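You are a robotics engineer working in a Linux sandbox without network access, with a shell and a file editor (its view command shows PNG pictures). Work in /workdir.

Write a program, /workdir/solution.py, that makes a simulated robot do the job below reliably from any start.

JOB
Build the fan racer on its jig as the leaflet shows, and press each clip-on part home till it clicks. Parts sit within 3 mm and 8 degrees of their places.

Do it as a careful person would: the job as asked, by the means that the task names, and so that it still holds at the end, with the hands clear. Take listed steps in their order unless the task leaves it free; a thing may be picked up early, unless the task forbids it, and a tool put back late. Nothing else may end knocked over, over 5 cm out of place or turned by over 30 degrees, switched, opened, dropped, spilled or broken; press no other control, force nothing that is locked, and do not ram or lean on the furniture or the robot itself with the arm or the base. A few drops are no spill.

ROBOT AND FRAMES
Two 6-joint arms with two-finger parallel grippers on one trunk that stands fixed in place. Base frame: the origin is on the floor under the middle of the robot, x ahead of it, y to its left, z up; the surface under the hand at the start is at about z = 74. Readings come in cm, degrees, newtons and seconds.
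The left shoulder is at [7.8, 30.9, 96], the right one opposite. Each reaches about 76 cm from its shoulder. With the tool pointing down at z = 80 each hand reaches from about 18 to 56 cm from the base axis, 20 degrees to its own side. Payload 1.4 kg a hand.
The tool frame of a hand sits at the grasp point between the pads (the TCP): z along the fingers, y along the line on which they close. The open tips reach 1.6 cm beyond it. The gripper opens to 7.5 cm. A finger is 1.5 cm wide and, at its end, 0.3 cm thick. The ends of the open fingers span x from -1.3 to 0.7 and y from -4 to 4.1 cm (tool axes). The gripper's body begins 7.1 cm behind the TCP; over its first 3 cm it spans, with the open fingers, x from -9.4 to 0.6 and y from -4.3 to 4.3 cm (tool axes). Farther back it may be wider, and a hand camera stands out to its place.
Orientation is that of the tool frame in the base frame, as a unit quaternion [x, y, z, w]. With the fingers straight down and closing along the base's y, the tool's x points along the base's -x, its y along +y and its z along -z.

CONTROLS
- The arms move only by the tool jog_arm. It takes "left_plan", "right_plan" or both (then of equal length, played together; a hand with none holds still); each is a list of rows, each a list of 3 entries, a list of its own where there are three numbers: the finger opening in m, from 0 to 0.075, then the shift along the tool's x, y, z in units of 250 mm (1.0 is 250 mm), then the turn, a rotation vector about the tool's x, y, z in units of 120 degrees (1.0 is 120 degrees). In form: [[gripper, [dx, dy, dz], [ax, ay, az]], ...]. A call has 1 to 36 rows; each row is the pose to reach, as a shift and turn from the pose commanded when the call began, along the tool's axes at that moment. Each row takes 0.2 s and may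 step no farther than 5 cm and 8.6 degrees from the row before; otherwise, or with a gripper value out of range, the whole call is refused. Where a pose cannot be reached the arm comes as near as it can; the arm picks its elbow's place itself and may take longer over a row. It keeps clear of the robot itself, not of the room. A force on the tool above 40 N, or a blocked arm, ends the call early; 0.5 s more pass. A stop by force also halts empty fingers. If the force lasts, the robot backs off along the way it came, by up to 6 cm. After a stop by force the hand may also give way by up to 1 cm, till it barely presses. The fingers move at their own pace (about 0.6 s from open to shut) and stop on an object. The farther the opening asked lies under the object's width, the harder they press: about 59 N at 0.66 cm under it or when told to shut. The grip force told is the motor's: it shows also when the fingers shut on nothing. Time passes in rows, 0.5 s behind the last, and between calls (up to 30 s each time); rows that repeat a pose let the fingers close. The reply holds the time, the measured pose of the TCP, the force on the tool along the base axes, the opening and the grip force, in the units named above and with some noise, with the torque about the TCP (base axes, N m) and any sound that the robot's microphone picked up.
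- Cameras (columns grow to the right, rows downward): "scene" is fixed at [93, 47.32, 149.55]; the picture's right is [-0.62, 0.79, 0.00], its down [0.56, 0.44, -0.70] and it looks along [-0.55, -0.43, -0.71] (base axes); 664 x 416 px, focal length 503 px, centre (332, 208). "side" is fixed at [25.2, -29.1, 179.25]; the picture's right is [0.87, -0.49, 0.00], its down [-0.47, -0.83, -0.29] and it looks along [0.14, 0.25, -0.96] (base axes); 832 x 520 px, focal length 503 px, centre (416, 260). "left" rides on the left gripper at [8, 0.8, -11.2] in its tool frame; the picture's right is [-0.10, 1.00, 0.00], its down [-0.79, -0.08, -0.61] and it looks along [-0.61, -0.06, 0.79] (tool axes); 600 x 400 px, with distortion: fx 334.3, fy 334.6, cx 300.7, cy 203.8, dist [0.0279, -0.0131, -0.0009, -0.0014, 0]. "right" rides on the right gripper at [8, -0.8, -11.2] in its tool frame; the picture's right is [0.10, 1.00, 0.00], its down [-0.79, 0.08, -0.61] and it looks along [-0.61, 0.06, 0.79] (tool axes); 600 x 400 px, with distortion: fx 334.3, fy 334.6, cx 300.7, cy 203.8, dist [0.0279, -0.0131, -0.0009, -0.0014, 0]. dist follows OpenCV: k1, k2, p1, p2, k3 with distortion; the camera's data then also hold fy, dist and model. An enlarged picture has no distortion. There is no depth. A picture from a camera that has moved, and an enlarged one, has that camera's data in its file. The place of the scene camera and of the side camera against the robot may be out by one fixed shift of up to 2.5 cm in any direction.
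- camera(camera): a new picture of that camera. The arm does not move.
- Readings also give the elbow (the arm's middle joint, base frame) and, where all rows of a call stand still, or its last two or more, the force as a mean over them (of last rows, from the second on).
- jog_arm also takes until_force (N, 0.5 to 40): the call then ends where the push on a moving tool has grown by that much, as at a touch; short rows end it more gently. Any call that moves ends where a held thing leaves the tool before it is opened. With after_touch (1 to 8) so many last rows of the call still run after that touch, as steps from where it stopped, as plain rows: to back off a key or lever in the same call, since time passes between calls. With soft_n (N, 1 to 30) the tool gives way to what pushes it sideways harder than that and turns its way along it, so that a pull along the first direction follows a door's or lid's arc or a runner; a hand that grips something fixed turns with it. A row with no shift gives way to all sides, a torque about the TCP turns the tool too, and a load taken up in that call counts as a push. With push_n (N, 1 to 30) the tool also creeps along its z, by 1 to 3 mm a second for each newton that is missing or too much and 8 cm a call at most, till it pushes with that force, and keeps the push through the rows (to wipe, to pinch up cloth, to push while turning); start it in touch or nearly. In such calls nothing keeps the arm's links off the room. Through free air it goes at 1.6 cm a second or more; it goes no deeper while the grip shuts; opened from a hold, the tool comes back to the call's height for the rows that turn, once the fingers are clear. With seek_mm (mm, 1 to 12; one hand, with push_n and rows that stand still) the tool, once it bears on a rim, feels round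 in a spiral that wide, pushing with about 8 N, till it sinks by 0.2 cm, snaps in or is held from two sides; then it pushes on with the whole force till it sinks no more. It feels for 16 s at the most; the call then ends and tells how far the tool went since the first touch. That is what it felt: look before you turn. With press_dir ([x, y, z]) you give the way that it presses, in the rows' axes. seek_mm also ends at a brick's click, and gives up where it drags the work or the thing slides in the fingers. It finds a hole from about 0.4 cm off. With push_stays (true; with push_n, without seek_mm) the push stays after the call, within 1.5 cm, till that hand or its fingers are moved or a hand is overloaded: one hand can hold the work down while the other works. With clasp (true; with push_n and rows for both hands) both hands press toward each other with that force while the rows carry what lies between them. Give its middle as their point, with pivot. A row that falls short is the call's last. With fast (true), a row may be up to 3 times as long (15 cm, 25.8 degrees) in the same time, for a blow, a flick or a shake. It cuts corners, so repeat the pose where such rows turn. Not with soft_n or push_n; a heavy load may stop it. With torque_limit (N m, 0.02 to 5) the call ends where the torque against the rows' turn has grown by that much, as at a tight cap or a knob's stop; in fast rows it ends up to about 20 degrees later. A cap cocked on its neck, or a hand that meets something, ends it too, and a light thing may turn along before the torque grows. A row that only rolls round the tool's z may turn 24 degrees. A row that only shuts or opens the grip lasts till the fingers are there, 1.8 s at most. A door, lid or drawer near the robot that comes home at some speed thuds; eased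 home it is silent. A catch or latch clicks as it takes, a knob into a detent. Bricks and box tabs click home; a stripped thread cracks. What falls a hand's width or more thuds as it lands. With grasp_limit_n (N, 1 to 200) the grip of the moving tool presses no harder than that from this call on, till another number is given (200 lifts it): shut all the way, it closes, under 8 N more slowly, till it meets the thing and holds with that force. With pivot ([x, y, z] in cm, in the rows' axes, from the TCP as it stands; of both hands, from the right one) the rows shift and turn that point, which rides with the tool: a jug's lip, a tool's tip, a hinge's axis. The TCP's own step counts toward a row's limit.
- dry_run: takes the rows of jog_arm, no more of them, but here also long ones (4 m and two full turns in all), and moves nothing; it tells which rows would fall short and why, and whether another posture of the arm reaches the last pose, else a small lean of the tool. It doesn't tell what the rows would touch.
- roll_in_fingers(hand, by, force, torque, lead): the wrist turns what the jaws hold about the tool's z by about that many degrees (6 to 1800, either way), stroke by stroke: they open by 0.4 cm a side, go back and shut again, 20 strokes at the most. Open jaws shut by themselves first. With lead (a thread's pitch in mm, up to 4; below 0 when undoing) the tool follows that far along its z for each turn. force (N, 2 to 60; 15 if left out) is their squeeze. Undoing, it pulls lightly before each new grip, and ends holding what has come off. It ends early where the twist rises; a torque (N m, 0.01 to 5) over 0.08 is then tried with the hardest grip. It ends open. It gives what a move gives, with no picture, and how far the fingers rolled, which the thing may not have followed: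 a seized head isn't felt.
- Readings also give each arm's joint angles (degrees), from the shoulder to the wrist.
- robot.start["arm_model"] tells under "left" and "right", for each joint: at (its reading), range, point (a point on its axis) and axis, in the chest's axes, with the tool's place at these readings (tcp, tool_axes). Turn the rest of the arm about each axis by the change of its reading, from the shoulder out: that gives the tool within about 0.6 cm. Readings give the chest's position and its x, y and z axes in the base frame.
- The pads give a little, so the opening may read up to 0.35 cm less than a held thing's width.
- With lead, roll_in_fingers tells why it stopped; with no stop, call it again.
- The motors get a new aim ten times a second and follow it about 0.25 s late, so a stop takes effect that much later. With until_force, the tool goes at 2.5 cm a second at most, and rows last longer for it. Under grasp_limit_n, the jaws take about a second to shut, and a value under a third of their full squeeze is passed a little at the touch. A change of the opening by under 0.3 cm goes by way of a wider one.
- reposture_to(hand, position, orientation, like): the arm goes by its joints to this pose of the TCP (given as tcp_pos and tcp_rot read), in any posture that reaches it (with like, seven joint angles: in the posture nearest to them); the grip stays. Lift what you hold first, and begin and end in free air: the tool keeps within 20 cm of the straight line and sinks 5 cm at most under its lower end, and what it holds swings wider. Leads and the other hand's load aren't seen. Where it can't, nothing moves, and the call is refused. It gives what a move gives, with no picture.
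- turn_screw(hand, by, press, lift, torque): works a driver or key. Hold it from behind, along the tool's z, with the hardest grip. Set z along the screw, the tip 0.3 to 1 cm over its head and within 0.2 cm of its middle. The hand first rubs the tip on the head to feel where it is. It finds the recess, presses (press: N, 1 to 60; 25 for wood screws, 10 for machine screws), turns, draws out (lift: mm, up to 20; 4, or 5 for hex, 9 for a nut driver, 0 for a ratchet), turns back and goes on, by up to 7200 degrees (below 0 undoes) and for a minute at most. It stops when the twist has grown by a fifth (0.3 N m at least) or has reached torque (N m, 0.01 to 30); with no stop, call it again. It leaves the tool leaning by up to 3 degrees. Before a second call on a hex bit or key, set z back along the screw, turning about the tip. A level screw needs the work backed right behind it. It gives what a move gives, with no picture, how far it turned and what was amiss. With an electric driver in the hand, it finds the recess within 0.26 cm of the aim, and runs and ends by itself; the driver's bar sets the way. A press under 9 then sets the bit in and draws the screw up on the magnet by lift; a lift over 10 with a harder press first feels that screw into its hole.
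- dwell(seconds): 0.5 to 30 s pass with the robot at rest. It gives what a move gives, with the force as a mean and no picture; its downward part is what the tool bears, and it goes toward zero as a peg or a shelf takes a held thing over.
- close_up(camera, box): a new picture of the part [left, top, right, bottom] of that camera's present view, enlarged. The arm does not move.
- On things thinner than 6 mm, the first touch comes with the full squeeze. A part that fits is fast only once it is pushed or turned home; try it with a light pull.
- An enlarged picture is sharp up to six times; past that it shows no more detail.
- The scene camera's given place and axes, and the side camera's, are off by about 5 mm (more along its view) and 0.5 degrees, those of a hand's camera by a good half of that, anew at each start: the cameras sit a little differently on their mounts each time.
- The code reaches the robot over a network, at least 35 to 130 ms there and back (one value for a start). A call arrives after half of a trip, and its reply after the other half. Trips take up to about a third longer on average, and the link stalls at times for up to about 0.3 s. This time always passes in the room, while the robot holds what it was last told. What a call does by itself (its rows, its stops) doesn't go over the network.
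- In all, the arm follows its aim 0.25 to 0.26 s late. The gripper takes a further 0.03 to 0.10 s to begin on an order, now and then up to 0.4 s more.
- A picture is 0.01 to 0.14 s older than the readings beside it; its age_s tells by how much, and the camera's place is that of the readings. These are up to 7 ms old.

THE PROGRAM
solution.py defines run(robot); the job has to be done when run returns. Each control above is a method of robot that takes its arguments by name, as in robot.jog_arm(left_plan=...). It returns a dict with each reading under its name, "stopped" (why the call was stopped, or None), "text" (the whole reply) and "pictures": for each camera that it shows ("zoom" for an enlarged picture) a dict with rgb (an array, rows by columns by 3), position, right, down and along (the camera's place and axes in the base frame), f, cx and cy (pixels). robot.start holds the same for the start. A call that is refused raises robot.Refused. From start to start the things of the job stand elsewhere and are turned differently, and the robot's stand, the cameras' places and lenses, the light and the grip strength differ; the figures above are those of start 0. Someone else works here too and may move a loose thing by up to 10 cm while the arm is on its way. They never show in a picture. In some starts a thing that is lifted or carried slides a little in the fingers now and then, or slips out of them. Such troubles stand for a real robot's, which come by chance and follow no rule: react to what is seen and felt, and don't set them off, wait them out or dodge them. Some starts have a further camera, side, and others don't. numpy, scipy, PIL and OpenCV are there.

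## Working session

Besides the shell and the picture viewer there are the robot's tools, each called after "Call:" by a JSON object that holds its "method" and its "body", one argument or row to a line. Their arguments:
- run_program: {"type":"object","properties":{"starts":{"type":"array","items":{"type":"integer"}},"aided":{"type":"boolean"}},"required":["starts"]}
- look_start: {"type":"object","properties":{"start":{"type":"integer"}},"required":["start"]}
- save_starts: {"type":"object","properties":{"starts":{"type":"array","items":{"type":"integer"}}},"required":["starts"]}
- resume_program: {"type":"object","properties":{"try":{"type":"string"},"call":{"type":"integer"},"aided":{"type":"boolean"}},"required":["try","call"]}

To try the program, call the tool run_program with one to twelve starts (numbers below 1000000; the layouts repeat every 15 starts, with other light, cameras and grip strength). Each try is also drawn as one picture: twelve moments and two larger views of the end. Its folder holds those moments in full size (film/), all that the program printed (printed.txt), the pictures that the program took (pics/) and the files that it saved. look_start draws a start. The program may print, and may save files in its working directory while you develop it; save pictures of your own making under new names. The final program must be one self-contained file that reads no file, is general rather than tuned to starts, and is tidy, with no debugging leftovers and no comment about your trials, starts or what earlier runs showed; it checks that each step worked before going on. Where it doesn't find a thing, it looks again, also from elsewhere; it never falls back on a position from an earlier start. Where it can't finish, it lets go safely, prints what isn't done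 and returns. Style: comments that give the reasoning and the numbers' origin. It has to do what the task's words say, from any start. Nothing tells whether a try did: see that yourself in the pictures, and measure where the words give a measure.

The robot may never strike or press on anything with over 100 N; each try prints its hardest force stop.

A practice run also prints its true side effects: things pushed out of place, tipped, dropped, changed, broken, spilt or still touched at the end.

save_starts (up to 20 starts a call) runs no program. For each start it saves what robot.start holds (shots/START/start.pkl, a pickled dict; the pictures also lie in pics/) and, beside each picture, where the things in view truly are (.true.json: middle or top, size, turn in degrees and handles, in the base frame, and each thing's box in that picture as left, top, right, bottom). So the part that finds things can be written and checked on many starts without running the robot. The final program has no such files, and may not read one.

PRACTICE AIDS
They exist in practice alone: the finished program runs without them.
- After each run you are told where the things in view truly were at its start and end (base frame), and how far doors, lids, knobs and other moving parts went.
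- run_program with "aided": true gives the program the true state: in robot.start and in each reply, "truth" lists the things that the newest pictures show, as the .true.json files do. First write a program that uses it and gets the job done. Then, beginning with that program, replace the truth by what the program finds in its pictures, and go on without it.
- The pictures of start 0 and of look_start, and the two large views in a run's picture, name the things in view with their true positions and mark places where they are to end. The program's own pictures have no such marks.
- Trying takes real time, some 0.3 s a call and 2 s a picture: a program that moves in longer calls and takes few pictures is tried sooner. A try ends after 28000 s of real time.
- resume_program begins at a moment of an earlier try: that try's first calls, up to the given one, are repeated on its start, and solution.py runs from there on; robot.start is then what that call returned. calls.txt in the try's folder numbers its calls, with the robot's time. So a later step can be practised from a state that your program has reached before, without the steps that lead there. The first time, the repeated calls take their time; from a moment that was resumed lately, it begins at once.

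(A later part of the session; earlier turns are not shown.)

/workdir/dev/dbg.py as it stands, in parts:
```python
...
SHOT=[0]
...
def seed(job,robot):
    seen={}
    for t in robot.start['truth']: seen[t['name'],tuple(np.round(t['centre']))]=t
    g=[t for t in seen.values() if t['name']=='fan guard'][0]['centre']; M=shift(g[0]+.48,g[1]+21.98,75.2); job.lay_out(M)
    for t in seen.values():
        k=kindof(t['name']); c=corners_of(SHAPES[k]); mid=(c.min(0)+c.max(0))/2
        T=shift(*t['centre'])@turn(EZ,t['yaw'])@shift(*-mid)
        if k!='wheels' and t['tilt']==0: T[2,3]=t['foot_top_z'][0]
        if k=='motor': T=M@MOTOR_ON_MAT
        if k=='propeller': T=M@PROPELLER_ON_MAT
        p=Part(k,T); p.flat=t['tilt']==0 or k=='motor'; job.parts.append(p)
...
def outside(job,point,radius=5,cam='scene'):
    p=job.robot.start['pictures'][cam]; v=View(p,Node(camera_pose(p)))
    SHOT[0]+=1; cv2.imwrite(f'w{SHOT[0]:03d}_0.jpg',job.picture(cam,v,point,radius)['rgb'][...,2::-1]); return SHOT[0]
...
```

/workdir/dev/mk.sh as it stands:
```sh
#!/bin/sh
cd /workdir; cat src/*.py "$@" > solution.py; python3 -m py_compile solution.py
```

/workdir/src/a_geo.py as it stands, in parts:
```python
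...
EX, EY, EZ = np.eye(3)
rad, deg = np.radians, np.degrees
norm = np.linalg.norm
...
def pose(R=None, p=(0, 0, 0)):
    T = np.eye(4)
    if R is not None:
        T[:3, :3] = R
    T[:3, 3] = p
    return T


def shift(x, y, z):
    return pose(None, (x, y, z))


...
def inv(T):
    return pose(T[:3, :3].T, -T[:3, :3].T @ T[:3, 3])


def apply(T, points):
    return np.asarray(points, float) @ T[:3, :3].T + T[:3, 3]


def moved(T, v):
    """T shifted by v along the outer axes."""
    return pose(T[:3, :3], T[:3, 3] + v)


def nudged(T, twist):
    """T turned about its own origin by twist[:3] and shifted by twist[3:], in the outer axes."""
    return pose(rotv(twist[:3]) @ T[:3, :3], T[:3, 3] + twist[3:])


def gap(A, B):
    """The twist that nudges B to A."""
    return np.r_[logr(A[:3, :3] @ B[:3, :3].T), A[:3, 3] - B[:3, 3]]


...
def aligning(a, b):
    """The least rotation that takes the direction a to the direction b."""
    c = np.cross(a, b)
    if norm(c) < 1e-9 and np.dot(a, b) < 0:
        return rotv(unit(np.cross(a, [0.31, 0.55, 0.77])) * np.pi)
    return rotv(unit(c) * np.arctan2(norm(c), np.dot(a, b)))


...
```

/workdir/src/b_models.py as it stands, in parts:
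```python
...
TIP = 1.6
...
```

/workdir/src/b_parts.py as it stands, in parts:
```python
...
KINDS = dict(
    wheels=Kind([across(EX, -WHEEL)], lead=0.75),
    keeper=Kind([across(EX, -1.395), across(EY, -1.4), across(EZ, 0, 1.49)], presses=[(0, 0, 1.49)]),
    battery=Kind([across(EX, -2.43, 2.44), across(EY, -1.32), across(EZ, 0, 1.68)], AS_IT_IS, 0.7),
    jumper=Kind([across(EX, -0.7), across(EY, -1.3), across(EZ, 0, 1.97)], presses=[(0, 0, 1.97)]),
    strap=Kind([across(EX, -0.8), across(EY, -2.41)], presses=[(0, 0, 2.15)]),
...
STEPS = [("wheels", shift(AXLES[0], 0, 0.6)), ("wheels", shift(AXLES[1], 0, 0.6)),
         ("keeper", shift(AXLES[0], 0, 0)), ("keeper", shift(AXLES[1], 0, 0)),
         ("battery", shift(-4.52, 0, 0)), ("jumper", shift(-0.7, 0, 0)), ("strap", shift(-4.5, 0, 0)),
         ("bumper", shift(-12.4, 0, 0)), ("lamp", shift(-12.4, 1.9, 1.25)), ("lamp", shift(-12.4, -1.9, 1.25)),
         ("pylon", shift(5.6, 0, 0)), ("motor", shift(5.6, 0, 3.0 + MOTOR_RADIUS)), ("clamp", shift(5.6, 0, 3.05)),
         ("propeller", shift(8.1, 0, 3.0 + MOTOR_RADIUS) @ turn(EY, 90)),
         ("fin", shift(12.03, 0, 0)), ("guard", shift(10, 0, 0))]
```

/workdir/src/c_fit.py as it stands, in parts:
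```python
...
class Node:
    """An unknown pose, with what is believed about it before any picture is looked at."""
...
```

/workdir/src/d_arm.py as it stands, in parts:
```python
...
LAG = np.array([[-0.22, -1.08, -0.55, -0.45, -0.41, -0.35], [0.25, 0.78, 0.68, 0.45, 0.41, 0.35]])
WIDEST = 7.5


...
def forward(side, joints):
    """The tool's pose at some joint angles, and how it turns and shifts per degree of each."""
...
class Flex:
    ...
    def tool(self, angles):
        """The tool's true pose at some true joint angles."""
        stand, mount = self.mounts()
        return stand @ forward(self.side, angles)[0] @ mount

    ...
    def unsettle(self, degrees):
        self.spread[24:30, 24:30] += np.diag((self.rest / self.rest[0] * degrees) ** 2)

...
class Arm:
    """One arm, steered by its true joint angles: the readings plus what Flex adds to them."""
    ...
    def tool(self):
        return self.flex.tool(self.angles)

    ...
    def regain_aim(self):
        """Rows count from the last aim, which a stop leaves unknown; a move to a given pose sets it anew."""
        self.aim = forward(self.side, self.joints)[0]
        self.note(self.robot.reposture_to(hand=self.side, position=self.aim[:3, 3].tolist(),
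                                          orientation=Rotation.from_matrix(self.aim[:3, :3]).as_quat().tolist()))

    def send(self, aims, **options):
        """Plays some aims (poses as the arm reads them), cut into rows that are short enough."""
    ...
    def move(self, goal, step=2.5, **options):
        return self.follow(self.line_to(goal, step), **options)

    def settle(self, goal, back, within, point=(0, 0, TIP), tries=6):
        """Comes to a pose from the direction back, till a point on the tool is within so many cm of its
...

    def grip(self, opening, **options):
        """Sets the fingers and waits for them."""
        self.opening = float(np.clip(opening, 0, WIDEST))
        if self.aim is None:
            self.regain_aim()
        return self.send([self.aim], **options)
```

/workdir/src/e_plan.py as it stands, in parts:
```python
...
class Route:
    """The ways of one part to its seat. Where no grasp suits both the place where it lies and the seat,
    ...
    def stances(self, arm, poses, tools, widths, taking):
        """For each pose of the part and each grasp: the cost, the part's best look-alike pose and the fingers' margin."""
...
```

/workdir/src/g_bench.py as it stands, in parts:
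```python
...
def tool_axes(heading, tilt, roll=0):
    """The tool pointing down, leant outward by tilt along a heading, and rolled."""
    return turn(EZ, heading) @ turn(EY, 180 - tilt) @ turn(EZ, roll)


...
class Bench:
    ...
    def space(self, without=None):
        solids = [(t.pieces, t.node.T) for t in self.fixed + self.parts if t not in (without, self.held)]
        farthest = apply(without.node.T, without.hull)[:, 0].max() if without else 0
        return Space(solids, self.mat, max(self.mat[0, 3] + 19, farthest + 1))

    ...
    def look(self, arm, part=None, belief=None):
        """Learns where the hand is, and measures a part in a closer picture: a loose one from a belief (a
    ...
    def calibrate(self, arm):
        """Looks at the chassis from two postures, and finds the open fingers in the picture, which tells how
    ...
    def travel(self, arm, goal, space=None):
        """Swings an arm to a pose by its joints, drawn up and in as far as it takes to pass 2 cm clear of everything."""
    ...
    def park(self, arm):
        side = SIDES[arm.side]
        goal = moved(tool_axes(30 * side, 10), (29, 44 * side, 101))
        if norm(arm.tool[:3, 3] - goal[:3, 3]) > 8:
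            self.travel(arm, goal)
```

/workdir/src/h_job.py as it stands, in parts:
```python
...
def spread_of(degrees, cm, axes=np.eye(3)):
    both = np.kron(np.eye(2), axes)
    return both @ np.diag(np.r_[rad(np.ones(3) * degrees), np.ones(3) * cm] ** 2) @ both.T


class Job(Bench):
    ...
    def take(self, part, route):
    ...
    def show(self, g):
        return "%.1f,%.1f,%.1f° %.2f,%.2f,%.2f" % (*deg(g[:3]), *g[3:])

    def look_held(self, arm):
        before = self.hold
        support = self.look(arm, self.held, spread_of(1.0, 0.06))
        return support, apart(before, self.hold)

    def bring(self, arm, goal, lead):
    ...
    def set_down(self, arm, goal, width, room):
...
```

```bash
cd /workdir && python3 - <<'EOF'
s=open('src/d_arm.py').read()
s=s.replace('''WIDEST = 7.5
''','''STIFFNESS = np.array([80, 80, 80, 10, 10, 10])      # N m per radian that a joint is held off its aim
WIDEST = 7.5
''')
s=s.replace('''    def grip(self, opening''','''    def push(self, force, point, rows=2):
        """Bears on what the hand touches with a force that acts at a point. Each joint is aimed beyond where it
        is by its share of the load; an aim straight beyond the tool would make the soft wrist shove sideways."""
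        if self.aim is None:
            self.regain_aim()
        load = np.r_[np.cross(point - self.tool[:3, 3], force), force] / 100
        lean, friction = deg(load @ deg(forward(self.side, self.angles)[1]) / STIFFNESS), (LAG[1] - LAG[0]) / 2
        aim = forward(self.side, self.joints + LAG.mean(0) + lean + np.clip(lean, -friction, friction))[0]
        return self.send([nudged(self.aim, gap(aim, self.aim) * k / rows) for k in range(1, rows + 1)])

    def grip(self, opening''')
open('src/d_arm.py','w').write(s)
EOF
cat > dev/x6.py <<'EOF'
def put(job,kind,S,filt=None):
    part=[p for p in job.parts if p.kind==kind and not p.seated and p.flat][0]; seat=job.car@S
    for hop in range(3):
        route=Route(job.arms,job.space(part),job.mat,part,seat); g=route.grasps
        if filt:
            for a in job.arms: route.taking[a][~filt(g)]=np.inf
        arm,n=job.take(part,route)
        goal,final,room=route.goal(arm,inv(arm.eye@job.hold),g.width[n],g.touch[n],g.weakness[n])
        if final: break
        job.set_down(arm,goal,g.width[n],room)
    job.bring(arm,goal,KINDS[kind].lead); return part,arm,goal,g.width[n],room
def felt(job,arm,goal): return gap(inv(goal)@arm.tool@arm.eye@job.hold,np.eye(4))
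def ramp(job,arm,goal,forces,way=(0,0,-1),at=(0,0,.4),until='snap'):
    for F in forces:
        r=arm.push(F*goal[:3,:3]@np.array(way,float),apply(goal,at)); f=goal[:3,:3].T@arm.force
        print(f'    F {F}',job.show(felt(job,arm,goal)),f.round(0))
        if until in r['text'].split('heard')[-1] and 'heard' in r['text'] or r['stopped']: return F
def seat(job,part,arm,goal,w,room,forces=(4,7,10,13,16,19,22,26,30)):
    for k in range(4):
        arm.move(goal@shift(0,0,-.1)@inv(arm.eye@job.hold),.5); e=felt(job,arm,goal); print('  down',job.show(e))
        if e[5]<.55: break
        arm.move(goal@shift(0,0,KINDS[part.kind].lead+.5)@inv(arm.eye@job.hold)); job.look_held(arm)
        arm.settle(goal@shift(0,0,KINDS[part.kind].lead+.2)@inv(arm.eye@job.hold),goal[:3,2],.06,(arm.eye@job.hold)[:3,3])
    F=ramp(job,arm,goal,forces); arm.push(np.zeros(3),goal[:3,3]); arm.flex.unsettle(.15)
    s=job.look(arm,part,spread_of(2,.12)); print('  pressed',F,round(s,2),job.show(gap(inv(goal)@part.node.T,np.eye(4))),SHOT[0])
def finish(job,part,arm,goal,w,room):
    job.let_go(arm,w,room); part.seated=True
    s=job.look(arm,part,Node(part.node.T,.2,3)); print('  END',part.kind,round(s,2),job.show(gap(inv(goal)@part.node.T,np.eye(4))),'t',arm.reply['time'],'shot',SHOT[0])
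def views(job,arm,parts,point):
    for h,t in ((0,55),):
        job.travel(arm,moved(tool_axes(h,t),point)@shift(-1,0,-6))
        for part,goal in parts:
            s=job.look(arm,part,Node(part.node.T,.2,3)); print('  view',part.kind,round(s,2),job.show(gap(inv(goal)@part.node.T,np.eye(4))),SHOT[0])
def whole(job,k,**o):
    x=put(job,*STEPS[k],**o); seat(job,*x); finish(job,*x); return x
def aside(job,kind):
    part=[p for p in job.parts if p.kind==kind][0]
    route=Route(job.arms,job.space(part),job.mat,part,job.car@STEPS[-1][1]); g=route.grasps; arm,n=job.take(part,route)
    let_go,values,_=route.rests; tool=inv(arm.eye@job.hold)
    c,al,room=(a[:,0] for a in route.stances(arm,let_go,tool[None],g.width[n],False))
    c=c+np.minimum(values,100)+100*(apply(inv(job.mat),let_go[:,:3,3])[:,1]<-5); k=c.argmin()
    job.set_down(arm,let_go[k],g.width[n],room[k])
def run(robot):
    job=Job(robot); seed(job,robot)
    for arm in job.arms[::-1]: job.park(arm)
    arm=job.arms[1]; job.calibrate(arm); job.arms=[arm]
    bat=[p for p in job.parts if p.kind=='battery'][0].centre; lay={42:8,35:9,32:2}.get(round(bat[0]),12); print('layout',lay)
    if lay==9:
        x=put(job,*STEPS[10]); seat(job,*x); goal=x[2]
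        for name,way,at in (('pull',(0,0,1),(0,0,.4)),('fore',goal[:3,:3].T@job.car[:3,:3]@-EX,(0,0,4.4)),('side',(0,1,0),(0,0,3.5))):
            print(name,ramp(job,arm,goal,(4,7,10,13,16,20,24),way,at,'pop')); arm.push(np.zeros(3),goal[:3,3]); seat(job,*x,forces=(8,14,20,26))
        finish(job,*x); print('chassis',outside(job,job.car[:3,3],16))
    if lay in (8,12):
        x=whole(job,10); x[0].node=Node(x[2])
        m=put(job,*STEPS[11],filt=lambda g:g.width<3); seat(job,*m,forces=(5,10,15,20,25) if lay==8 else (3,)); finish(job,*m)
        c=whole(job,12); views(job,arm,[(m[0],m[2]),(c[0],c[2])],m[2][:3,3])
        aside(job,'guard')
        S=inv(job.car)@m[0].node.T; R=aligning(EZ,S[:3,0]); p=put(job,'propeller',pose(R,apply(S,(2.5,0,0))))
        seat(job,*p,forces=(3,5,7,9,11,13,16,19)); finish(job,*p); views(job,arm,[(m[0],m[2]),(p[0],p[2])],p[2][:3,3])
    if lay==2:
        for k in (14,15): x=whole(job,k); views(job,arm,[(x[0],x[2])],x[2][:3,3])
        for k in (5,6): whole(job,k)
EOF
dev/mk.sh dev/dbg.py dev/x6.py; python3 - <<'EOF'
import json
for s in (12,):
    d=json.load(open(f'shots/{s}/pics/000_scene.true.json'))
    print(s,[(t['name'],[round(v) for v in t['centre'][:2]]) for t in d['things']])
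EOF
```

```text
12 [('racer wheel set', [58, 8]), ('racer wheel set', [36, 9]), ('racer battery', [29, -14]), ('racer motor', [56, -26]), ('axle keeper', [46, 41]), ('axle keeper', [31, 37]), ('bumper', [28, 28]), ('marker lamp', [60, 34]), ('marker lamp', [58, 22]), ('battery strap', [41, 21]), ('power jumper', [48, -34]), ('motor pylon', [61, -29]), ('motor clamp', [40, -24]), ('pink propeller', [46, -25]), ('fan guard', [45, -17]), ('tail fin', [38, -31])]
```

Call:
{"method": "run_program", "body": {
  "starts": [9,8,12,2],
  "aided": true
}}

```text
start 9: the program ran to its end; ended at 140 s after 94 calls; force stops 0; side effects: racer rudder on the floor; racer chassis was pushed out of place; picture: runs/017_start9/film.png
truly, at the start (base frame, cm): racer wheel set middle [58.3, 8.2, 77.1], turned -40.0 degrees; racer wheel set middle [47.3, 34.4, 76.6], turned 163.0 degrees; racer battery middle [34.9, -10.5, 76.0], turned -94.0 degrees; racer motor middle [55.5, -35.8, 76.6], turned -180.0 degrees; axle keeper middle [28.0, 31.5, 75.4], turned 147.0 degrees; axle keeper middle [59.4, -12.4, 75.9], turned 139.0 degrees; bumper middle [30.9, 10.9, 76.2], turned -34.0 degrees; marker lamp middle [53.0, 20.9, 76.1], turned -30.0 degrees; marker lamp middle [57.0, 29.2, 76.1], turned -81.0 degrees; battery strap middle [29.6, 2.7, 75.8], turned -117.0 degrees; power jumper middle [40.3, -32.3, 76.2], turned -130.0 degrees; motor pylon middle [58.7, -28.0, 77.2], turned -36.0 degrees; motor clamp middle [50.5, -20.2, 76.7], turned 89.0 degrees; pink propeller middle [46.2, -35.0, 76.7], turned -90.0 degrees; fan guard middle [45.0, -27.0, 79.4], turned -90.0 degrees; tail fin middle [30.9, -19.6, 78.9], turned -46.0 degrees
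truly, at the end (base frame, cm): racer wheel set middle [58.3, 8.2, 77.1], turned -40.0 degrees; racer wheel set middle [47.3, 34.4, 76.6], turned 163.0 degrees; racer battery middle [27.5, -11.6, 75.3], turned -83.0 degrees; racer motor middle [55.5, -35.8, 76.6], turned -180.0 degrees; axle keeper middle [27.9, 31.4, 75.4], turned 147.0 degrees; axle keeper middle [59.4, -12.4, 75.9], turned 139.0 degrees; bumper middle [30.9, 10.9, 76.2], turned -34.0 degrees; marker lamp middle [53.0, 20.9, 76.1], turned -30.0 degrees; marker lamp middle [57.0, 29.2, 76.1], turned -81.0 degrees; battery strap middle [16.9, -3.7, 5.7], turned -166.0 degrees; power jumper middle [40.3, -32.3, 76.2], turned -130.0 degrees; motor pylon middle [49.2, -10.7, 78.0], turned -90.0 degrees; motor clamp middle [50.5, -20.2, 76.7], turned 89.0 degrees; pink propeller middle [46.2, -35.0, 76.7], turned -90.0 degrees; fan guard middle [45.0, -27.0, 79.4], turned -90.0 degrees; tail fin middle [4.6, -30.0, 0.5], turned -179.0 degrees
ight cost 3.5 w 4.52 room 0.5 weak 1.6 tilt 18
  sup 0.50 0.47 0.36 off 0.07 width 4.44 F 58.2 moved [0.27 0.21] in hand -0.1,-0.2,0.1° -0.02,0.02,0.01
  over: off 0.05 seen -0.0,0.1,-0.0° -0.00,0.03,0.99
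  held [0.5  0.02 0.28 0.43 0.04 0.06]
  down -0.1,-0.2,0.2° 0.09,0.01,0.05
   [heard: snap t=40]
    F 4 -0.0,-0.0,0.2° 0.03,0.04,-0.11 [-0. -1.  5.]
  pressed 4 0.4 -0.1,-0.0,0.3° 0.00,-0.02,-0.01 10
    F 4 -0.3,-0.1,0.4° 0.08,-0.17,0.36 [-1.  3. -3.]
    F 7 -4.1,-1.6,0.3° 0.78,-1.90,2.63 [-2.  2. -2.]
    F 10 -9.6,-3.8,0.1° 1.67,-4.12,6.12 [ 1. -1. -3.]
    F 13 -17.5,-6.9,0.0° 2.80,-6.93,11.36 [-1.  2. -3.]
    F 16 -27.8,-10.5,-0.2° 3.76,-9.79,18.81 [-1.  2. -2.]
    F 20 -42.5,-16.3,-0.4° 4.64,-12.30,30.09 [-1.  3. -2.]
    F 24 -64.4,-25.4,-1.2° 4.38,-12.57,47.41 [ 1. -4.  0.]
pull None
  down -0.1,-0.1,0.2° 0.11,0.02,0.44
    F 8 0.2,-0.1,0.3° 0.10,0.18,0.27 [-1.  2.  8.]
    F 14 0.6,-0.0,0.2° 0.07,0.29,0.13 [-0. -0. 16.]
    F 20 0.8,0.1,0.3° -0.00,0.46,-0.07 [ 1. -1. 21.]
    F 26 1.4,0.3,0.3° -0.07,0.77,-0.36 [ 1. -2. 26.]
  pressed None 0.42 -0.1,0.2,0.3° 0.00,-0.02,0.01 11
    F 4 -0.8,-3.0,1.5° 2.17,-0.09,0.38 [-1.  1. -1.]
    F 7 -1.9,-10.0,4.2° 6.64,-0.05,1.21 [-0.  0. -1.]
    F 10 -3.2,-20.5,8.8° 13.18,0.51,3.05 [-0.  1. -2.]
    F 13 -5.2,-33.9,16.4° 21.15,1.89,6.86 [ 2. -1. -2.]
    F 16 -8.3,-50.8,29.4° 29.92,5.45,14.31 [-1.  1. -2.]
    F 20 -15.0,-70.4,52.7° 37.35,13.12,25.52 [-2.  1.  0.]
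    F 24 -37.7,-86.7,91.0° 39.47,24.96,38.92 [ 1. -2. -1.]
fore None
  down 0.1,-0.2,0.2° 0.28,0.21,0.35
    F 8 0.4,-0.2,0.3° 0.24,0.28,0.22 [ 0. -2.  9.]
    F 14 0.6,-0.1,0.3° 0.21,0.42,0.06 [-0. -0. 16.]
    F 20 1.0,0.1,0.3° 0.11,0.61,-0.13 [ 0. -1. 20.]
    F 26 1.4,0.2,0.3° 0.08,0.85,-0.37 [ 1. -4. 27.]
  pressed None 0.41 -0.5,0.2,0.3° 0.00,-0.02,0.02 12
    F 4 1.6,0.0,0.9° 0.22,1.16,-0.01 [-0. -5.  6.]
    F 7 5.8,0.1,1.5° 0.44,3.40,0.12 [ 0. -4.  6.]
    F 10 20.4,0.9,2.5° -0.06,11.02,-0.32 [ 0. -2.  2.]
   [heard: pop t=121]
    F 13 40.8,4.4,2.1° -1.56,20.80,1.27 [-0. -1.  0.]
side 13
   [heard: thud, thud, thud t=122]
  down 0.4,0.1,0.1° 0.06,0.26,-0.11
    F 8 1.4,0.4,0.1° -0.15,0.80,-0.82 [ 0. -2. 10.]
    F 14 1.7,0.3,0.1° -0.13,0.94,-1.00 [-0. -1. 16.]
    F 20 2.1,0.5,0.1° -0.26,1.20,-1.23 [-0.  0. 22.]
    F 26 2.8,0.8,0.2° -0.39,1.52,-1.70 [ 1. -0. 26.]
  pressed None 0.29 0.8,0.2,0.2° -0.12,0.77,-0.56 13
  END pylon 0.42 -0.0,0.2,-0.1° -0.14,0.84,-0.54 t 139.0 shot 14
chassis 15

start 8: the program crashed; ended at 133 s after 136 calls; force stops 0; side effects: none; picture: runs/017_start8/film.png
truly, at the start (base frame, cm): racer wheel set middle [30.9, 32.5, 76.6], turned 95.0 degrees; racer wheel set middle [57.9, 10.5, 77.1], turned 110.0 degrees; racer battery middle [42.5, 9.1, 76.0], turned -21.0 degrees; racer motor middle [55.5, -30.8, 76.6], turned -180.0 degrees; axle keeper middle [39.2, 38.7, 75.4], turned -34.0 degrees; axle keeper middle [32.7, 14.5, 75.9], turned -39.0 degrees; bumper middle [47.3, 38.3, 75.5], turned -90.0 degrees; marker lamp middle [58.5, 17.3, 76.1], turned -177.0 degrees; marker lamp middle [40.1, 26.7, 76.1], turned 170.0 degrees; battery strap middle [35.1, -22.1, 76.3], turned -152.0 degrees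; power jumper middle [41.4, -6.6, 76.2], turned 37.0 degrees; motor pylon middle [33.3, -36.0, 77.2], turned 36.0 degrees; motor clamp middle [40.2, -16.7, 76.7], turned 141.0 degrees; pink propeller middle [46.2, -30.0, 76.7], turned -90.0 degrees; fan guard middle [45.0, -22.0, 79.4], turned -90.0 degrees; tail fin middle [32.4, -9.9, 78.9], turned 49.0 degrees
truly, at the end (base frame, cm): racer wheel set middle [30.9, 32.5, 76.6], turned 95.0 degrees; racer wheel set middle [57.9, 10.5, 77.1], turned 110.0 degrees; racer battery middle [42.5, 9.1, 76.0], turned -21.0 degrees; racer motor middle [37.2, -11.6, 76.6], turned -179.0 degrees; axle keeper middle [39.2, 38.7, 75.4], turned -34.0 degrees; axle keeper middle [32.7, 14.5, 75.9], turned -39.0 degrees; bumper middle [47.3, 38.3, 75.5], turned -90.0 degrees; marker lamp middle [58.5, 17.3, 76.1], turned -177.0 degrees; marker lamp middle [40.1, 26.7, 76.1], turned 170.0 degrees; battery strap middle [35.1, -22.1, 76.3], turned -152.0 degrees; power jumper middle [43.0, -11.8, 76.2], turned 33.0 degrees; motor pylon middle [50.0, -5.6, 78.6], turned 90.0 degrees; motor clamp middle [40.2, -16.7, 76.7], turned 141.0 degrees; pink propeller middle [46.2, -30.0, 76.7], turned -90.0 degrees; fan guard middle [45.0, -22.0, 79.4], turned -90.0 degrees; tail fin middle [32.2, -9.8, 78.9], turned 55.0 degrees
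layout 8
take pylon right cost 3.4 w 4.52 room 0.5 weak 1.6 tilt 12
  sup 0.54 0.55 0.48 off 0.18 width 4.45 F 55.4 moved [0.15 0.53] in hand 0.5,0.2,0.4° 0.01,-0.12,-0.03
  over: off 0.02 seen -0.3,-0.3,0.1° 0.06,0.11,1.32
  over: off 0.08 seen -0.2,-0.1,0.1° -0.00,0.13,1.24
  over: off 0.02 seen -0.0,-0.1,-0.1° 0.02,0.03,0.93
  held [0.51 0.05 0.3  0.42 0.04 0.24]
   [heard: snap t=55]
  down 0.1,0.1,0.2° -0.00,0.01,-0.00
    F 4 0.0,0.1,0.1° -0.00,-0.00,-0.08 [-2.  2.  8.]
    F 7 0.1,-0.0,0.1° 0.07,-0.06,-0.16 [-1.  3. 10.]
    F 10 -0.0,-0.0,0.1° 0.06,-0.09,-0.26 [-1.  1. 11.]
    F 13 -0.0,-0.0,0.1° 0.07,-0.11,-0.30 [-1.  2. 15.]
    F 16 -0.1,-0.1,0.2° 0.12,-0.15,-0.38 [ 0. -2. 17.]
    F 19 -0.4,-0.3,0.1° 0.21,-0.29,-0.51 [-2.  3. 22.]
    F 22 -0.4,-0.4,0.1° 0.27,-0.31,-0.62 [ 0.  1. 24.]
    F 26 -0.4,-0.4,0.1° 0.28,-0.32,-0.71 [-2.  3. 28.]
    F 30 0.4,0.1,0.1° 0.04,0.01,-0.11 [0. 1. 4.]
  pressed 30 0.42 -0.2,0.1,0.2° 0.02,0.00,0.01 12
  END pylon 0.5 -0.1,0.1,0.3° -0.00,-0.04,0.07 t 69.4 shot 13
take motor right cost 7.6 w 2.76 room 0.5 weak 2.7 tilt 6
  sup 0.37 0.31 0.47 off 0.03 width 2.66 F 55.4 moved [0.06 0.92] in hand 0.4,0.8,-0.4° 0.07,-0.00,0.11
  set down 0.40 -0.3,-0.0,0.2° -0.29,-0.17,-0.00
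take motor right cost 7.4 w 2.76 room 0.5 weak 2.7 tilt 6
  sup 0.41 0.37 0.45 off 0.10 width 2.66 F 49.4 moved [0.07 0.64] in hand -0.2,-0.4,-0.3° 0.03,0.01,0.09
  set down 0.40 -0.3,-0.0,-0.0° -0.28,-0.12,-0.00
take motor right cost 7.4 w 2.76 room 0.5 weak 2.7 tilt 6
  sup 0.39 0.39 0.44 off 0.09 width 2.66 F 54.8 moved [0.14 0.83] in hand 0.1,0.5,-0.9° -0.05,-0.00,0.23
  set down 0.36 -0.3,0.0,0.2° -0.29,-0.15,-0.01
Traceback (most recent call last):
  File "solution.py", line 1605, in run
    m=put(job,*STEPS[11],filt=lambda g:g.width<3); seat(job,*m,forces=(5,10,15,20,25) if lay==8 else (3,)); finish(job,*m)
  File "solution.py", line 1561, in put
    job.bring(arm,goal,KINDS[kind].lead); return part,arm,goal,g.width[n],room
    ~~~~~~~~~^^^^^^^^^^^^^^^^^^^^^^^^^^^
  File "solution.py", line 1487, in bring
    miss = gap(inv(goal) @ part.node.T, np.eye(4))
                           ^^^^^^^^^
AttributeError: 'NoneType' object has no attribute 'node'

start 12: the program crashed; ended at 141 s after 134 calls; force stops 0; side effects: none; picture: runs/017_start12/film.png
truly, at the start (base frame, cm): racer wheel set middle [58.1, 8.5, 77.1], turned 33.0 degrees; racer wheel set middle [36.0, 9.2, 77.1], turned 142.0 degrees; racer battery middle [28.9, -14.3, 75.9], turned -37.0 degrees; racer motor middle [55.5, -25.8, 76.6], turned -180.0 degrees; axle keeper middle [45.7, 40.7, 75.9], turned 5.0 degrees; axle keeper middle [31.1, 37.2, 75.9], turned 23.0 degrees; bumper middle [27.6, 28.4, 75.0], turned 8.0 degrees; marker lamp middle [60.4, 34.1, 76.1], turned -69.0 degrees; marker lamp middle [57.5, 22.3, 76.1], turned 158.0 degrees; battery strap middle [41.0, 21.3, 76.3], turned 66.0 degrees; power jumper middle [48.5, -33.6, 75.0], turned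 -53.0 degrees; motor pylon middle [60.8, -28.8, 77.2], turned 103.0 degrees; motor clamp middle [39.7, -24.4, 76.7], turned -140.0 degrees; pink propeller middle [46.2, -25.0, 76.7], turned -90.0 degrees; fan guard middle [45.0, -17.0, 79.4], turned -90.0 degrees; tail fin middle [38.4, -31.0, 78.9], turned 16.0 degrees
truly, at the end (base frame, cm): racer wheel set middle [58.1, 8.5, 77.1], turned 33.0 degrees; racer wheel set middle [36.0, 9.2, 77.1], turned 142.0 degrees; racer battery middle [28.9, -14.3, 75.9], turned -37.0 degrees; racer motor middle [36.6, -13.2, 76.6], turned -90.0 degrees; axle keeper middle [45.7, 40.7, 75.9], turned 5.0 degrees; axle keeper middle [31.1, 37.2, 75.9], turned 23.0 degrees; bumper middle [27.6, 28.4, 75.0], turned 8.0 degrees; marker lamp middle [60.4, 34.1, 76.1], turned -70.0 degrees; marker lamp middle [57.5, 22.3, 76.1], turned 158.0 degrees; battery strap middle [41.0, 21.3, 76.3], turned 66.0 degrees; power jumper middle [48.5, -33.6, 75.0], turned -53.0 degrees; motor pylon middle [50.0, -0.6, 78.6], turned 90.0 degrees; motor clamp middle [39.7, -24.4, 76.7], turned -140.0 degrees; pink propeller middle [46.2, -25.0, 76.7], turned -90.0 degrees; fan guard middle [45.0, -17.0, 79.4], turned -90.0 degrees; tail fin middle [38.4, -31.0, 78.9], turned 16.0 degrees
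layout 12
take pylon right cost 3.6 w 4.52 room 0.5 weak 1.5 tilt 24
  sup 0.61 0.59 0.45 off 0.13 width 4.47 F 58.1 moved [0.12 0.25] in hand -0.5,0.1,0.1° 0.01,-0.17,-0.10
  over: off 0.08 seen -0.1,-0.2,-0.2° 0.11,0.02,1.05
  over: off 0.08 seen -0.3,0.0,0.1° -0.08,-0.13,1.15
  over: off 0.07 seen -0.3,-0.2,-0.3° 0.14,0.03,0.97
  held [0.43 0.01 0.12 0.39 0.04 0.16]
  down 0.0,0.1,-0.1° 0.05,0.00,0.05
   [heard: snap t=61]
    F 4 0.0,0.1,-0.1° 0.06,-0.03,-0.08 [ 1. -2.  5.]
  pressed 4 0.39 -0.1,0.1,0.0° 0.02,0.00,0.01 12
  END pylon 0.56 0.0,0.2,0.3° -0.00,-0.02,0.04 t 64.9 shot 13
take motor right cost 10.9 w 2.76 room 0.5 weak 1.9 tilt 6
  sup 0.53 0.62 0.51 off 0.09 width 2.64 F 57.1 moved [0.17 1.99] in hand -0.5,1.7,-0.0° 0.12,-0.01,0.11
  set down 0.13 -0.1,-0.1,1.3° 0.16,0.04,0.00
take motor right cost 10.8 w 2.76 room 0.5 weak 1.9 tilt 6
  sup 0.13 0.11 0.44 off 0.16 width 2.67 F 57.2 moved [0.23 4.84] in hand -0.1,4.7,0.8° -0.07,-0.06,0.16
  set down 0.49 -0.0,0.6,0.0° -0.38,-0.24,-0.00
take motor right cost 10.8 w 2.76 room 0.5 weak 1.9 tilt 5
  sup 0.50 0.50 0.49 off 0.10 width 2.64 F 56.9 moved [0.09 3.68] in hand 0.1,3.7,0.6° 0.09,-0.04,0.24
  set down 0.49 -0.0,0.6,-0.4° -0.36,-0.20,-0.01
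Traceback (most recent call last):
  File "solution.py", line 1605, in run
    m=put(job,*STEPS[11],filt=lambda g:g.width<3); seat(job,*m,forces=(5,10,15,20,25) if lay==8 else (3,)); finish(job,*m)
  File "solution.py", line 1561, in put
    job.bring(arm,goal,KINDS[kind].lead); return part,arm,goal,g.width[n],room
    ~~~~~~~~~^^^^^^^^^^^^^^^^^^^^^^^^^^^
  File "solution.py", line 1487, in bring
    miss = gap(inv(goal) @ part.node.T, np.eye(4))
                           ^^^^^^^^^
AttributeError: 'NoneType' object has no attribute 'node'

start 2: the program crashed; ended at 145 s after 142 calls; force stops 0; side effects: racer guard is still touched; picture: runs/017_start2/film.png
truly, at the start (base frame, cm): racer wheel set middle [38.0, 39.9, 76.6], turned 179.0 degrees; racer wheel set middle [53.2, 38.2, 76.6], turned 127.0 degrees; racer battery middle [31.7, -19.3, 76.0], turned -121.0 degrees; racer motor middle [55.5, -30.8, 76.6], turned -180.0 degrees; axle keeper middle [38.8, 30.0, 75.9], turned -76.0 degrees; axle keeper middle [43.8, 32.2, 75.9], turned 29.0 degrees; bumper middle [27.5, 15.8, 75.0], turned -10.0 degrees; marker lamp middle [44.3, 37.9, 74.9], turned -167.0 degrees; marker lamp middle [31.1, 8.9, 76.1], turned -170.0 degrees; battery strap middle [43.1, 5.4, 76.3], turned 155.0 degrees; power jumper middle [57.8, -4.3, 76.2], turned 67.0 degrees; motor pylon middle [58.9, 3.6, 77.2], turned 97.0 degrees; motor clamp middle [32.4, -1.4, 76.7], turned 43.0 degrees; pink propeller middle [46.2, -30.0, 76.7], turned -90.0 degrees; fan guard middle [45.0, -22.0, 79.4], turned -90.0 degrees; tail fin middle [60.1, -34.3, 78.9], turned -92.0 degrees
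truly, at the end (base frame, cm): racer wheel set middle [38.0, 39.9, 76.6], turned 179.0 degrees; racer wheel set middle [53.2, 38.2, 76.6], turned 127.0 degrees; racer battery middle [31.7, -19.3, 76.0], turned -121.0 degrees; racer motor middle [55.5, -30.8, 76.6], turned -180.0 degrees; axle keeper middle [38.8, 30.0, 75.9], turned -76.0 degrees; axle keeper middle [43.8, 32.2, 75.9], turned 29.0 degrees; bumper middle [27.5, 15.8, 75.0], turned -10.0 degrees; marker lamp middle [44.3, 37.9, 74.9], turned -167.0 degrees; marker lamp middle [31.1, 8.9, 76.1], turned -170.0 degrees; battery strap middle [43.1, 5.4, 76.3], turned 155.0 degrees; power jumper middle [57.8, -4.3, 76.2], turned 67.0 degrees; motor pylon middle [58.9, 3.6, 77.2], turned 97.0 degrees; motor clamp middle [32.4, -1.4, 76.7], turned 43.0 degrees; pink propeller middle [46.2, -30.0, 76.7], turned -90.0 degrees; fan guard middle [50.1, -10.0, 80.8], turned -90.0 degrees; tail fin middle [50.1, -12.5, 80.3], turned -91.0 degrees
 6.3 w 3.28 room 0.5 weak 2.7 tilt 18
  sup 0.77 0.80 0.74 off 0.16 width 3.2 F 59.0 moved [0.09 0.75] in hand -0.7,0.1,-0.5° 0.02,0.05,0.03
  over: off 0.13 seen -0.2,-0.1,-0.1° 0.09,-0.03,1.09
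  held [0.68 0.01 0.22 0.61 0.02 0.3 ]
  down -0.2,-0.1,-0.0° 0.11,-0.13,0.85
  down 0.0,0.1,-0.0° -0.03,0.05,0.77
   [heard: snap t=71]
  down -0.1,0.0,0.0° 0.03,-0.14,0.09
    F 4 -0.2,-0.1,0.0° 0.01,-0.21,-0.00 [-1.  1.  7.]
    F 7 -0.1,-0.1,0.0° 0.04,-0.26,-0.08 [-0.  2. 10.]
    F 10 -0.1,-0.0,0.1° 0.03,-0.28,-0.16 [-0.  2. 13.]
    F 13 -0.3,-0.1,0.1° 0.07,-0.36,-0.20 [ 1. -1. 15.]
    F 16 -0.4,-0.1,0.1° 0.08,-0.41,-0.23 [-1.  1. 18.]
    F 19 -0.7,-0.2,0.1° 0.17,-0.61,-0.38 [-0.  1. 20.]
    F 22 -0.8,-0.3,0.2° 0.22,-0.79,-0.54 [-0.  4. 25.]
    F 26 -1.2,-0.5,0.2° 0.29,-0.96,-0.87 [-1.  3. 28.]
    F 30 0.6,0.3,0.2° -0.08,-0.14,-0.06 [-1.  1.  4.]
  pressed 30 0.63 -0.8,0.3,-0.0° -0.19,-0.08,0.11 12
  END fin 0.72 -0.9,-0.0,-0.7° -0.18,-0.10,0.15 t 84.8 shot 13
  view fin 0.79 1.7,0.3,-3.5° -0.19,-0.12,0.08 14
take guard right cost 4.5 w 1.18 room 0.5 weak 2.0 tilt 12
  sup 0.65 0.60 0.61 off 0.02 width 1.01 F 46.3 moved [0.08 0.9 ] in hand -0.3,0.3,0.3° -0.02,0.04,0.11
  over: off 0.01 seen -0.4,-0.1,-0.0° 0.00,0.02,0.98
  held [0.67 0.13 0.44 0.54 0.04 0.38]
  down 0.5,0.3,0.2° 0.00,-0.05,0.91
  down 0.6,0.2,-0.1° 0.01,0.02,0.92
  down 0.4,0.2,-0.0° -0.07,0.11,0.94
  down 0.3,0.1,0.1° -0.06,0.10,0.92
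    F 4 -1.1,-0.2,0.0° 0.05,-0.33,0.22 [-1.  2.  1.]
   [heard: snap t=138]
    F 7 -1.1,-0.2,0.0° 0.06,-0.35,-0.05 [0. 1. 8.]
  pressed 7 0.51 -0.6,-0.1,-0.2° 0.02,-0.20,0.08 25
  END guard 0.72 0.6,-0.2,-0.5° 0.06,-0.03,0.09 t 141.8 shot 26
Traceback (most recent call last):
  File "solution.py", line 1611, in run
    for k in (14,15): x=whole(job,k); views(job,arm,[(x[0],x[2])],x[2][:3,3])
                                      ~~~~~^^^^^^^^^^^^^^^^^^^^^^^^^^^^^^^^^^
  File "solution.py", line 1583, in views
    s=job.look(arm,part,Node(part.node.T,.2,3)); print('  view',part.kind,round(s,2),job.show(gap(inv(goal)@part.node.T,np.eye(4))),SHOT[0])
  File "solution.py", line 1340, in look
    raise Trouble(f"the {arm.side} camera doesn't make out the mat")
<run_path>.Trouble: the right camera doesn't make out the mat
```

```bash
cd /workdir
python3 - <<'EOF'
s=open('src/b_parts.py').read()
s=s.replace('shift(12.03, 0, 0)','shift(11.85, 0, 0)')
open('src/b_parts.py','w').write(s)
EOF
cat > dev/x7.py <<'EOF'
def put(job,kind,S,filt=None):
    part=[p for p in job.parts if p.kind==kind and not p.seated and p.flat][0]; seat=job.car@S
    for hop in range(3):
        route=Route(job.arms,job.space(part),job.mat,part,seat); g=route.grasps
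        if filt:
            for a in job.arms: route.taking[a][~filt(g)]=np.inf
        arm,n=job.take(part,route)
        goal,final,room=route.goal(arm,inv(arm.eye@job.hold),g.width[n],g.touch[n],g.weakness[n])
        if final: break
        job.set_down(arm,goal,g.width[n],room)
    job.bring(arm,goal,KINDS[kind].lead); return part,arm,goal,g.width[n],room
def felt(job,arm,goal): return gap(inv(goal)@arm.tool@arm.eye@job.hold,np.eye(4))
def ramp(job,arm,goal,forces,way=(0,0,-1),at=(0,0,.4),extra=0):
    p0=arm.tool[:3,3]
    for F in forces:
        r=arm.push(F*(goal[:3,:3]@np.array(way,float)-extra*EZ),apply(goal,at)); f=goal[:3,:3].T@arm.force
        print(f'    F {F}',job.show(felt(job,arm,goal)),f.round(0))
        if job.held.kind in ('motor','clamp','propeller'):
            keep=arm.flex.values.copy(),arm.flex.spread.copy(); arm.flex.unsettle(.3)
            s=job.look(arm,job.held,spread_of(2,.12)); print('      seen',round(s,2),job.show(gap(inv(goal)@job.held.node.T,np.eye(4))),SHOT[0]); arm.flex.values,arm.flex.spread=keep
        if 'heard' in r['text'] or r['stopped'] or norm(arm.tool[:3,3]-p0)>1.5: return F
def seat(job,part,arm,goal,w,room,forces=(4,8,12,16,20),extra=0):
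    lead=KINDS[part.kind].lead; st=lambda a,z: goal@shift(*a,z)@inv(arm.eye@job.hold)
    E=np.mgrid[-10:11,-10:11].reshape(2,-1).T*.05; odds=(1+(norm(E,axis=1)/.25)**2)**-3.; catch=lambda at,r,s: 1/(1+np.exp((norm(E-at,axis=-1)-r)/s)); a=np.zeros(2)
    for k in range(8):
        arm.move(st(a,-.1),.5); e=felt(job,arm,goal); print('  down',a,job.show(e))
        if e[5]<.55: break
        odds*=1-.85*catch(e[3:5],.15,.03); a=E[(catch(E[:,None],.15,.05)@odds).argmax()]
        arm.move(st(a,lead+.6))
        if k%2==0: job.look_held(arm)
        arm.move(st(a,lead+.25)); arm.settle(st(a,lead+.25),goal[:3,2],.06,(arm.eye@job.hold)[:3,3])
    F=ramp(job,arm,goal,forces,extra=extra); arm.push(np.zeros(3),goal[:3,3]); arm.flex.unsettle(.15)
    s=job.look(arm,part,spread_of(2,.12)); print('  pressed',F,round(s,2),job.show(gap(inv(goal)@part.node.T,np.eye(4))),SHOT[0])
def finish(job,part,arm,goal,w,room):
    job.let_go(arm,w,room); part.seated=True
    s=job.look(arm,part,Node(part.node.T,.2,3)); print('  END',part.kind,round(s,2),job.show(gap(inv(goal)@part.node.T,np.eye(4))),'t',arm.reply['time'],'shot',SHOT[0])
def views(job,arm,parts,point):
    job.travel(arm,moved(tool_axes(0,40),point)@shift(-1,0,-7))
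    for part,goal in parts:
        s=job.look(arm,part,Node(part.node.T,.2,3)); print('  view',part.kind,round(s,2),job.show(gap(inv(job.car)@part.node.T,np.eye(4))),SHOT[0])
def whole(job,k,**o):
    x=put(job,*STEPS[k],**o); seat(job,*x); finish(job,*x); return x
def aside(job,kind):
    part=[p for p in job.parts if p.kind==kind][0]
    route=Route(job.arms,job.space(part),job.mat,part,job.car@STEPS[-1][1]); g=route.grasps; arm,n=job.take(part,route)
    let_go,values,_=route.rests; tool=inv(arm.eye@job.hold)
    c,al,room=(a[:,0] for a in route.stances(arm,let_go,tool[None],g.width[n],False))
    c=c+np.minimum(values,100)+100*(apply(inv(job.mat),let_go[:,:3,3])[:,1]<-5); k=c.argmin()
    job.set_down(arm,let_go[k],g.width[n],room[k])
def run(robot):
    job=Job(robot); seed(job,robot)
    for arm in job.arms[::-1]: job.park(arm)
    arm=job.arms[1]; job.calibrate(arm); job.arms=[arm]
    bat=[p for p in job.parts if p.kind=='battery'][0].centre; lay={42:8,35:9,32:2}.get(round(bat[0]),12); print('layout',lay)
    x=whole(job,10); x[0].node=Node(x[2])
    m=put(job,'motor',shift(0,0,.35)@STEPS[11][1],filt=lambda g:g.width<3); print('tip z',apply(inv(m[2])@arm.tool@arm.eye@job.hold@inv(job.hold)@inv(arm.eye),(0,0,0))*0+apply(inv(arm.eye@job.hold),(0,0,TIP)))
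    seat(job,*m,forces=(5,12,20) if lay in (8,2) else (3,)); finish(job,*m)
    c=whole(job,12); views(job,arm,[(m[0],m[2]),(c[0],c[2])],m[2][:3,3])
    aside(job,'guard')
    S=inv(job.car)@m[0].node.T; R=aligning(EZ,S[:3,0]); p=put(job,'propeller',pose(R,apply(S,(2.5,0,0))))
    seat(job,*p,forces=(3,5,7,10,13),extra=.3); finish(job,*p); views(job,arm,[(m[0],m[2]),(p[0],p[2])],p[2][:3,3])
EOF
dev/mk.sh dev/dbg.py dev/x7.py
```

```text
(no output)
```

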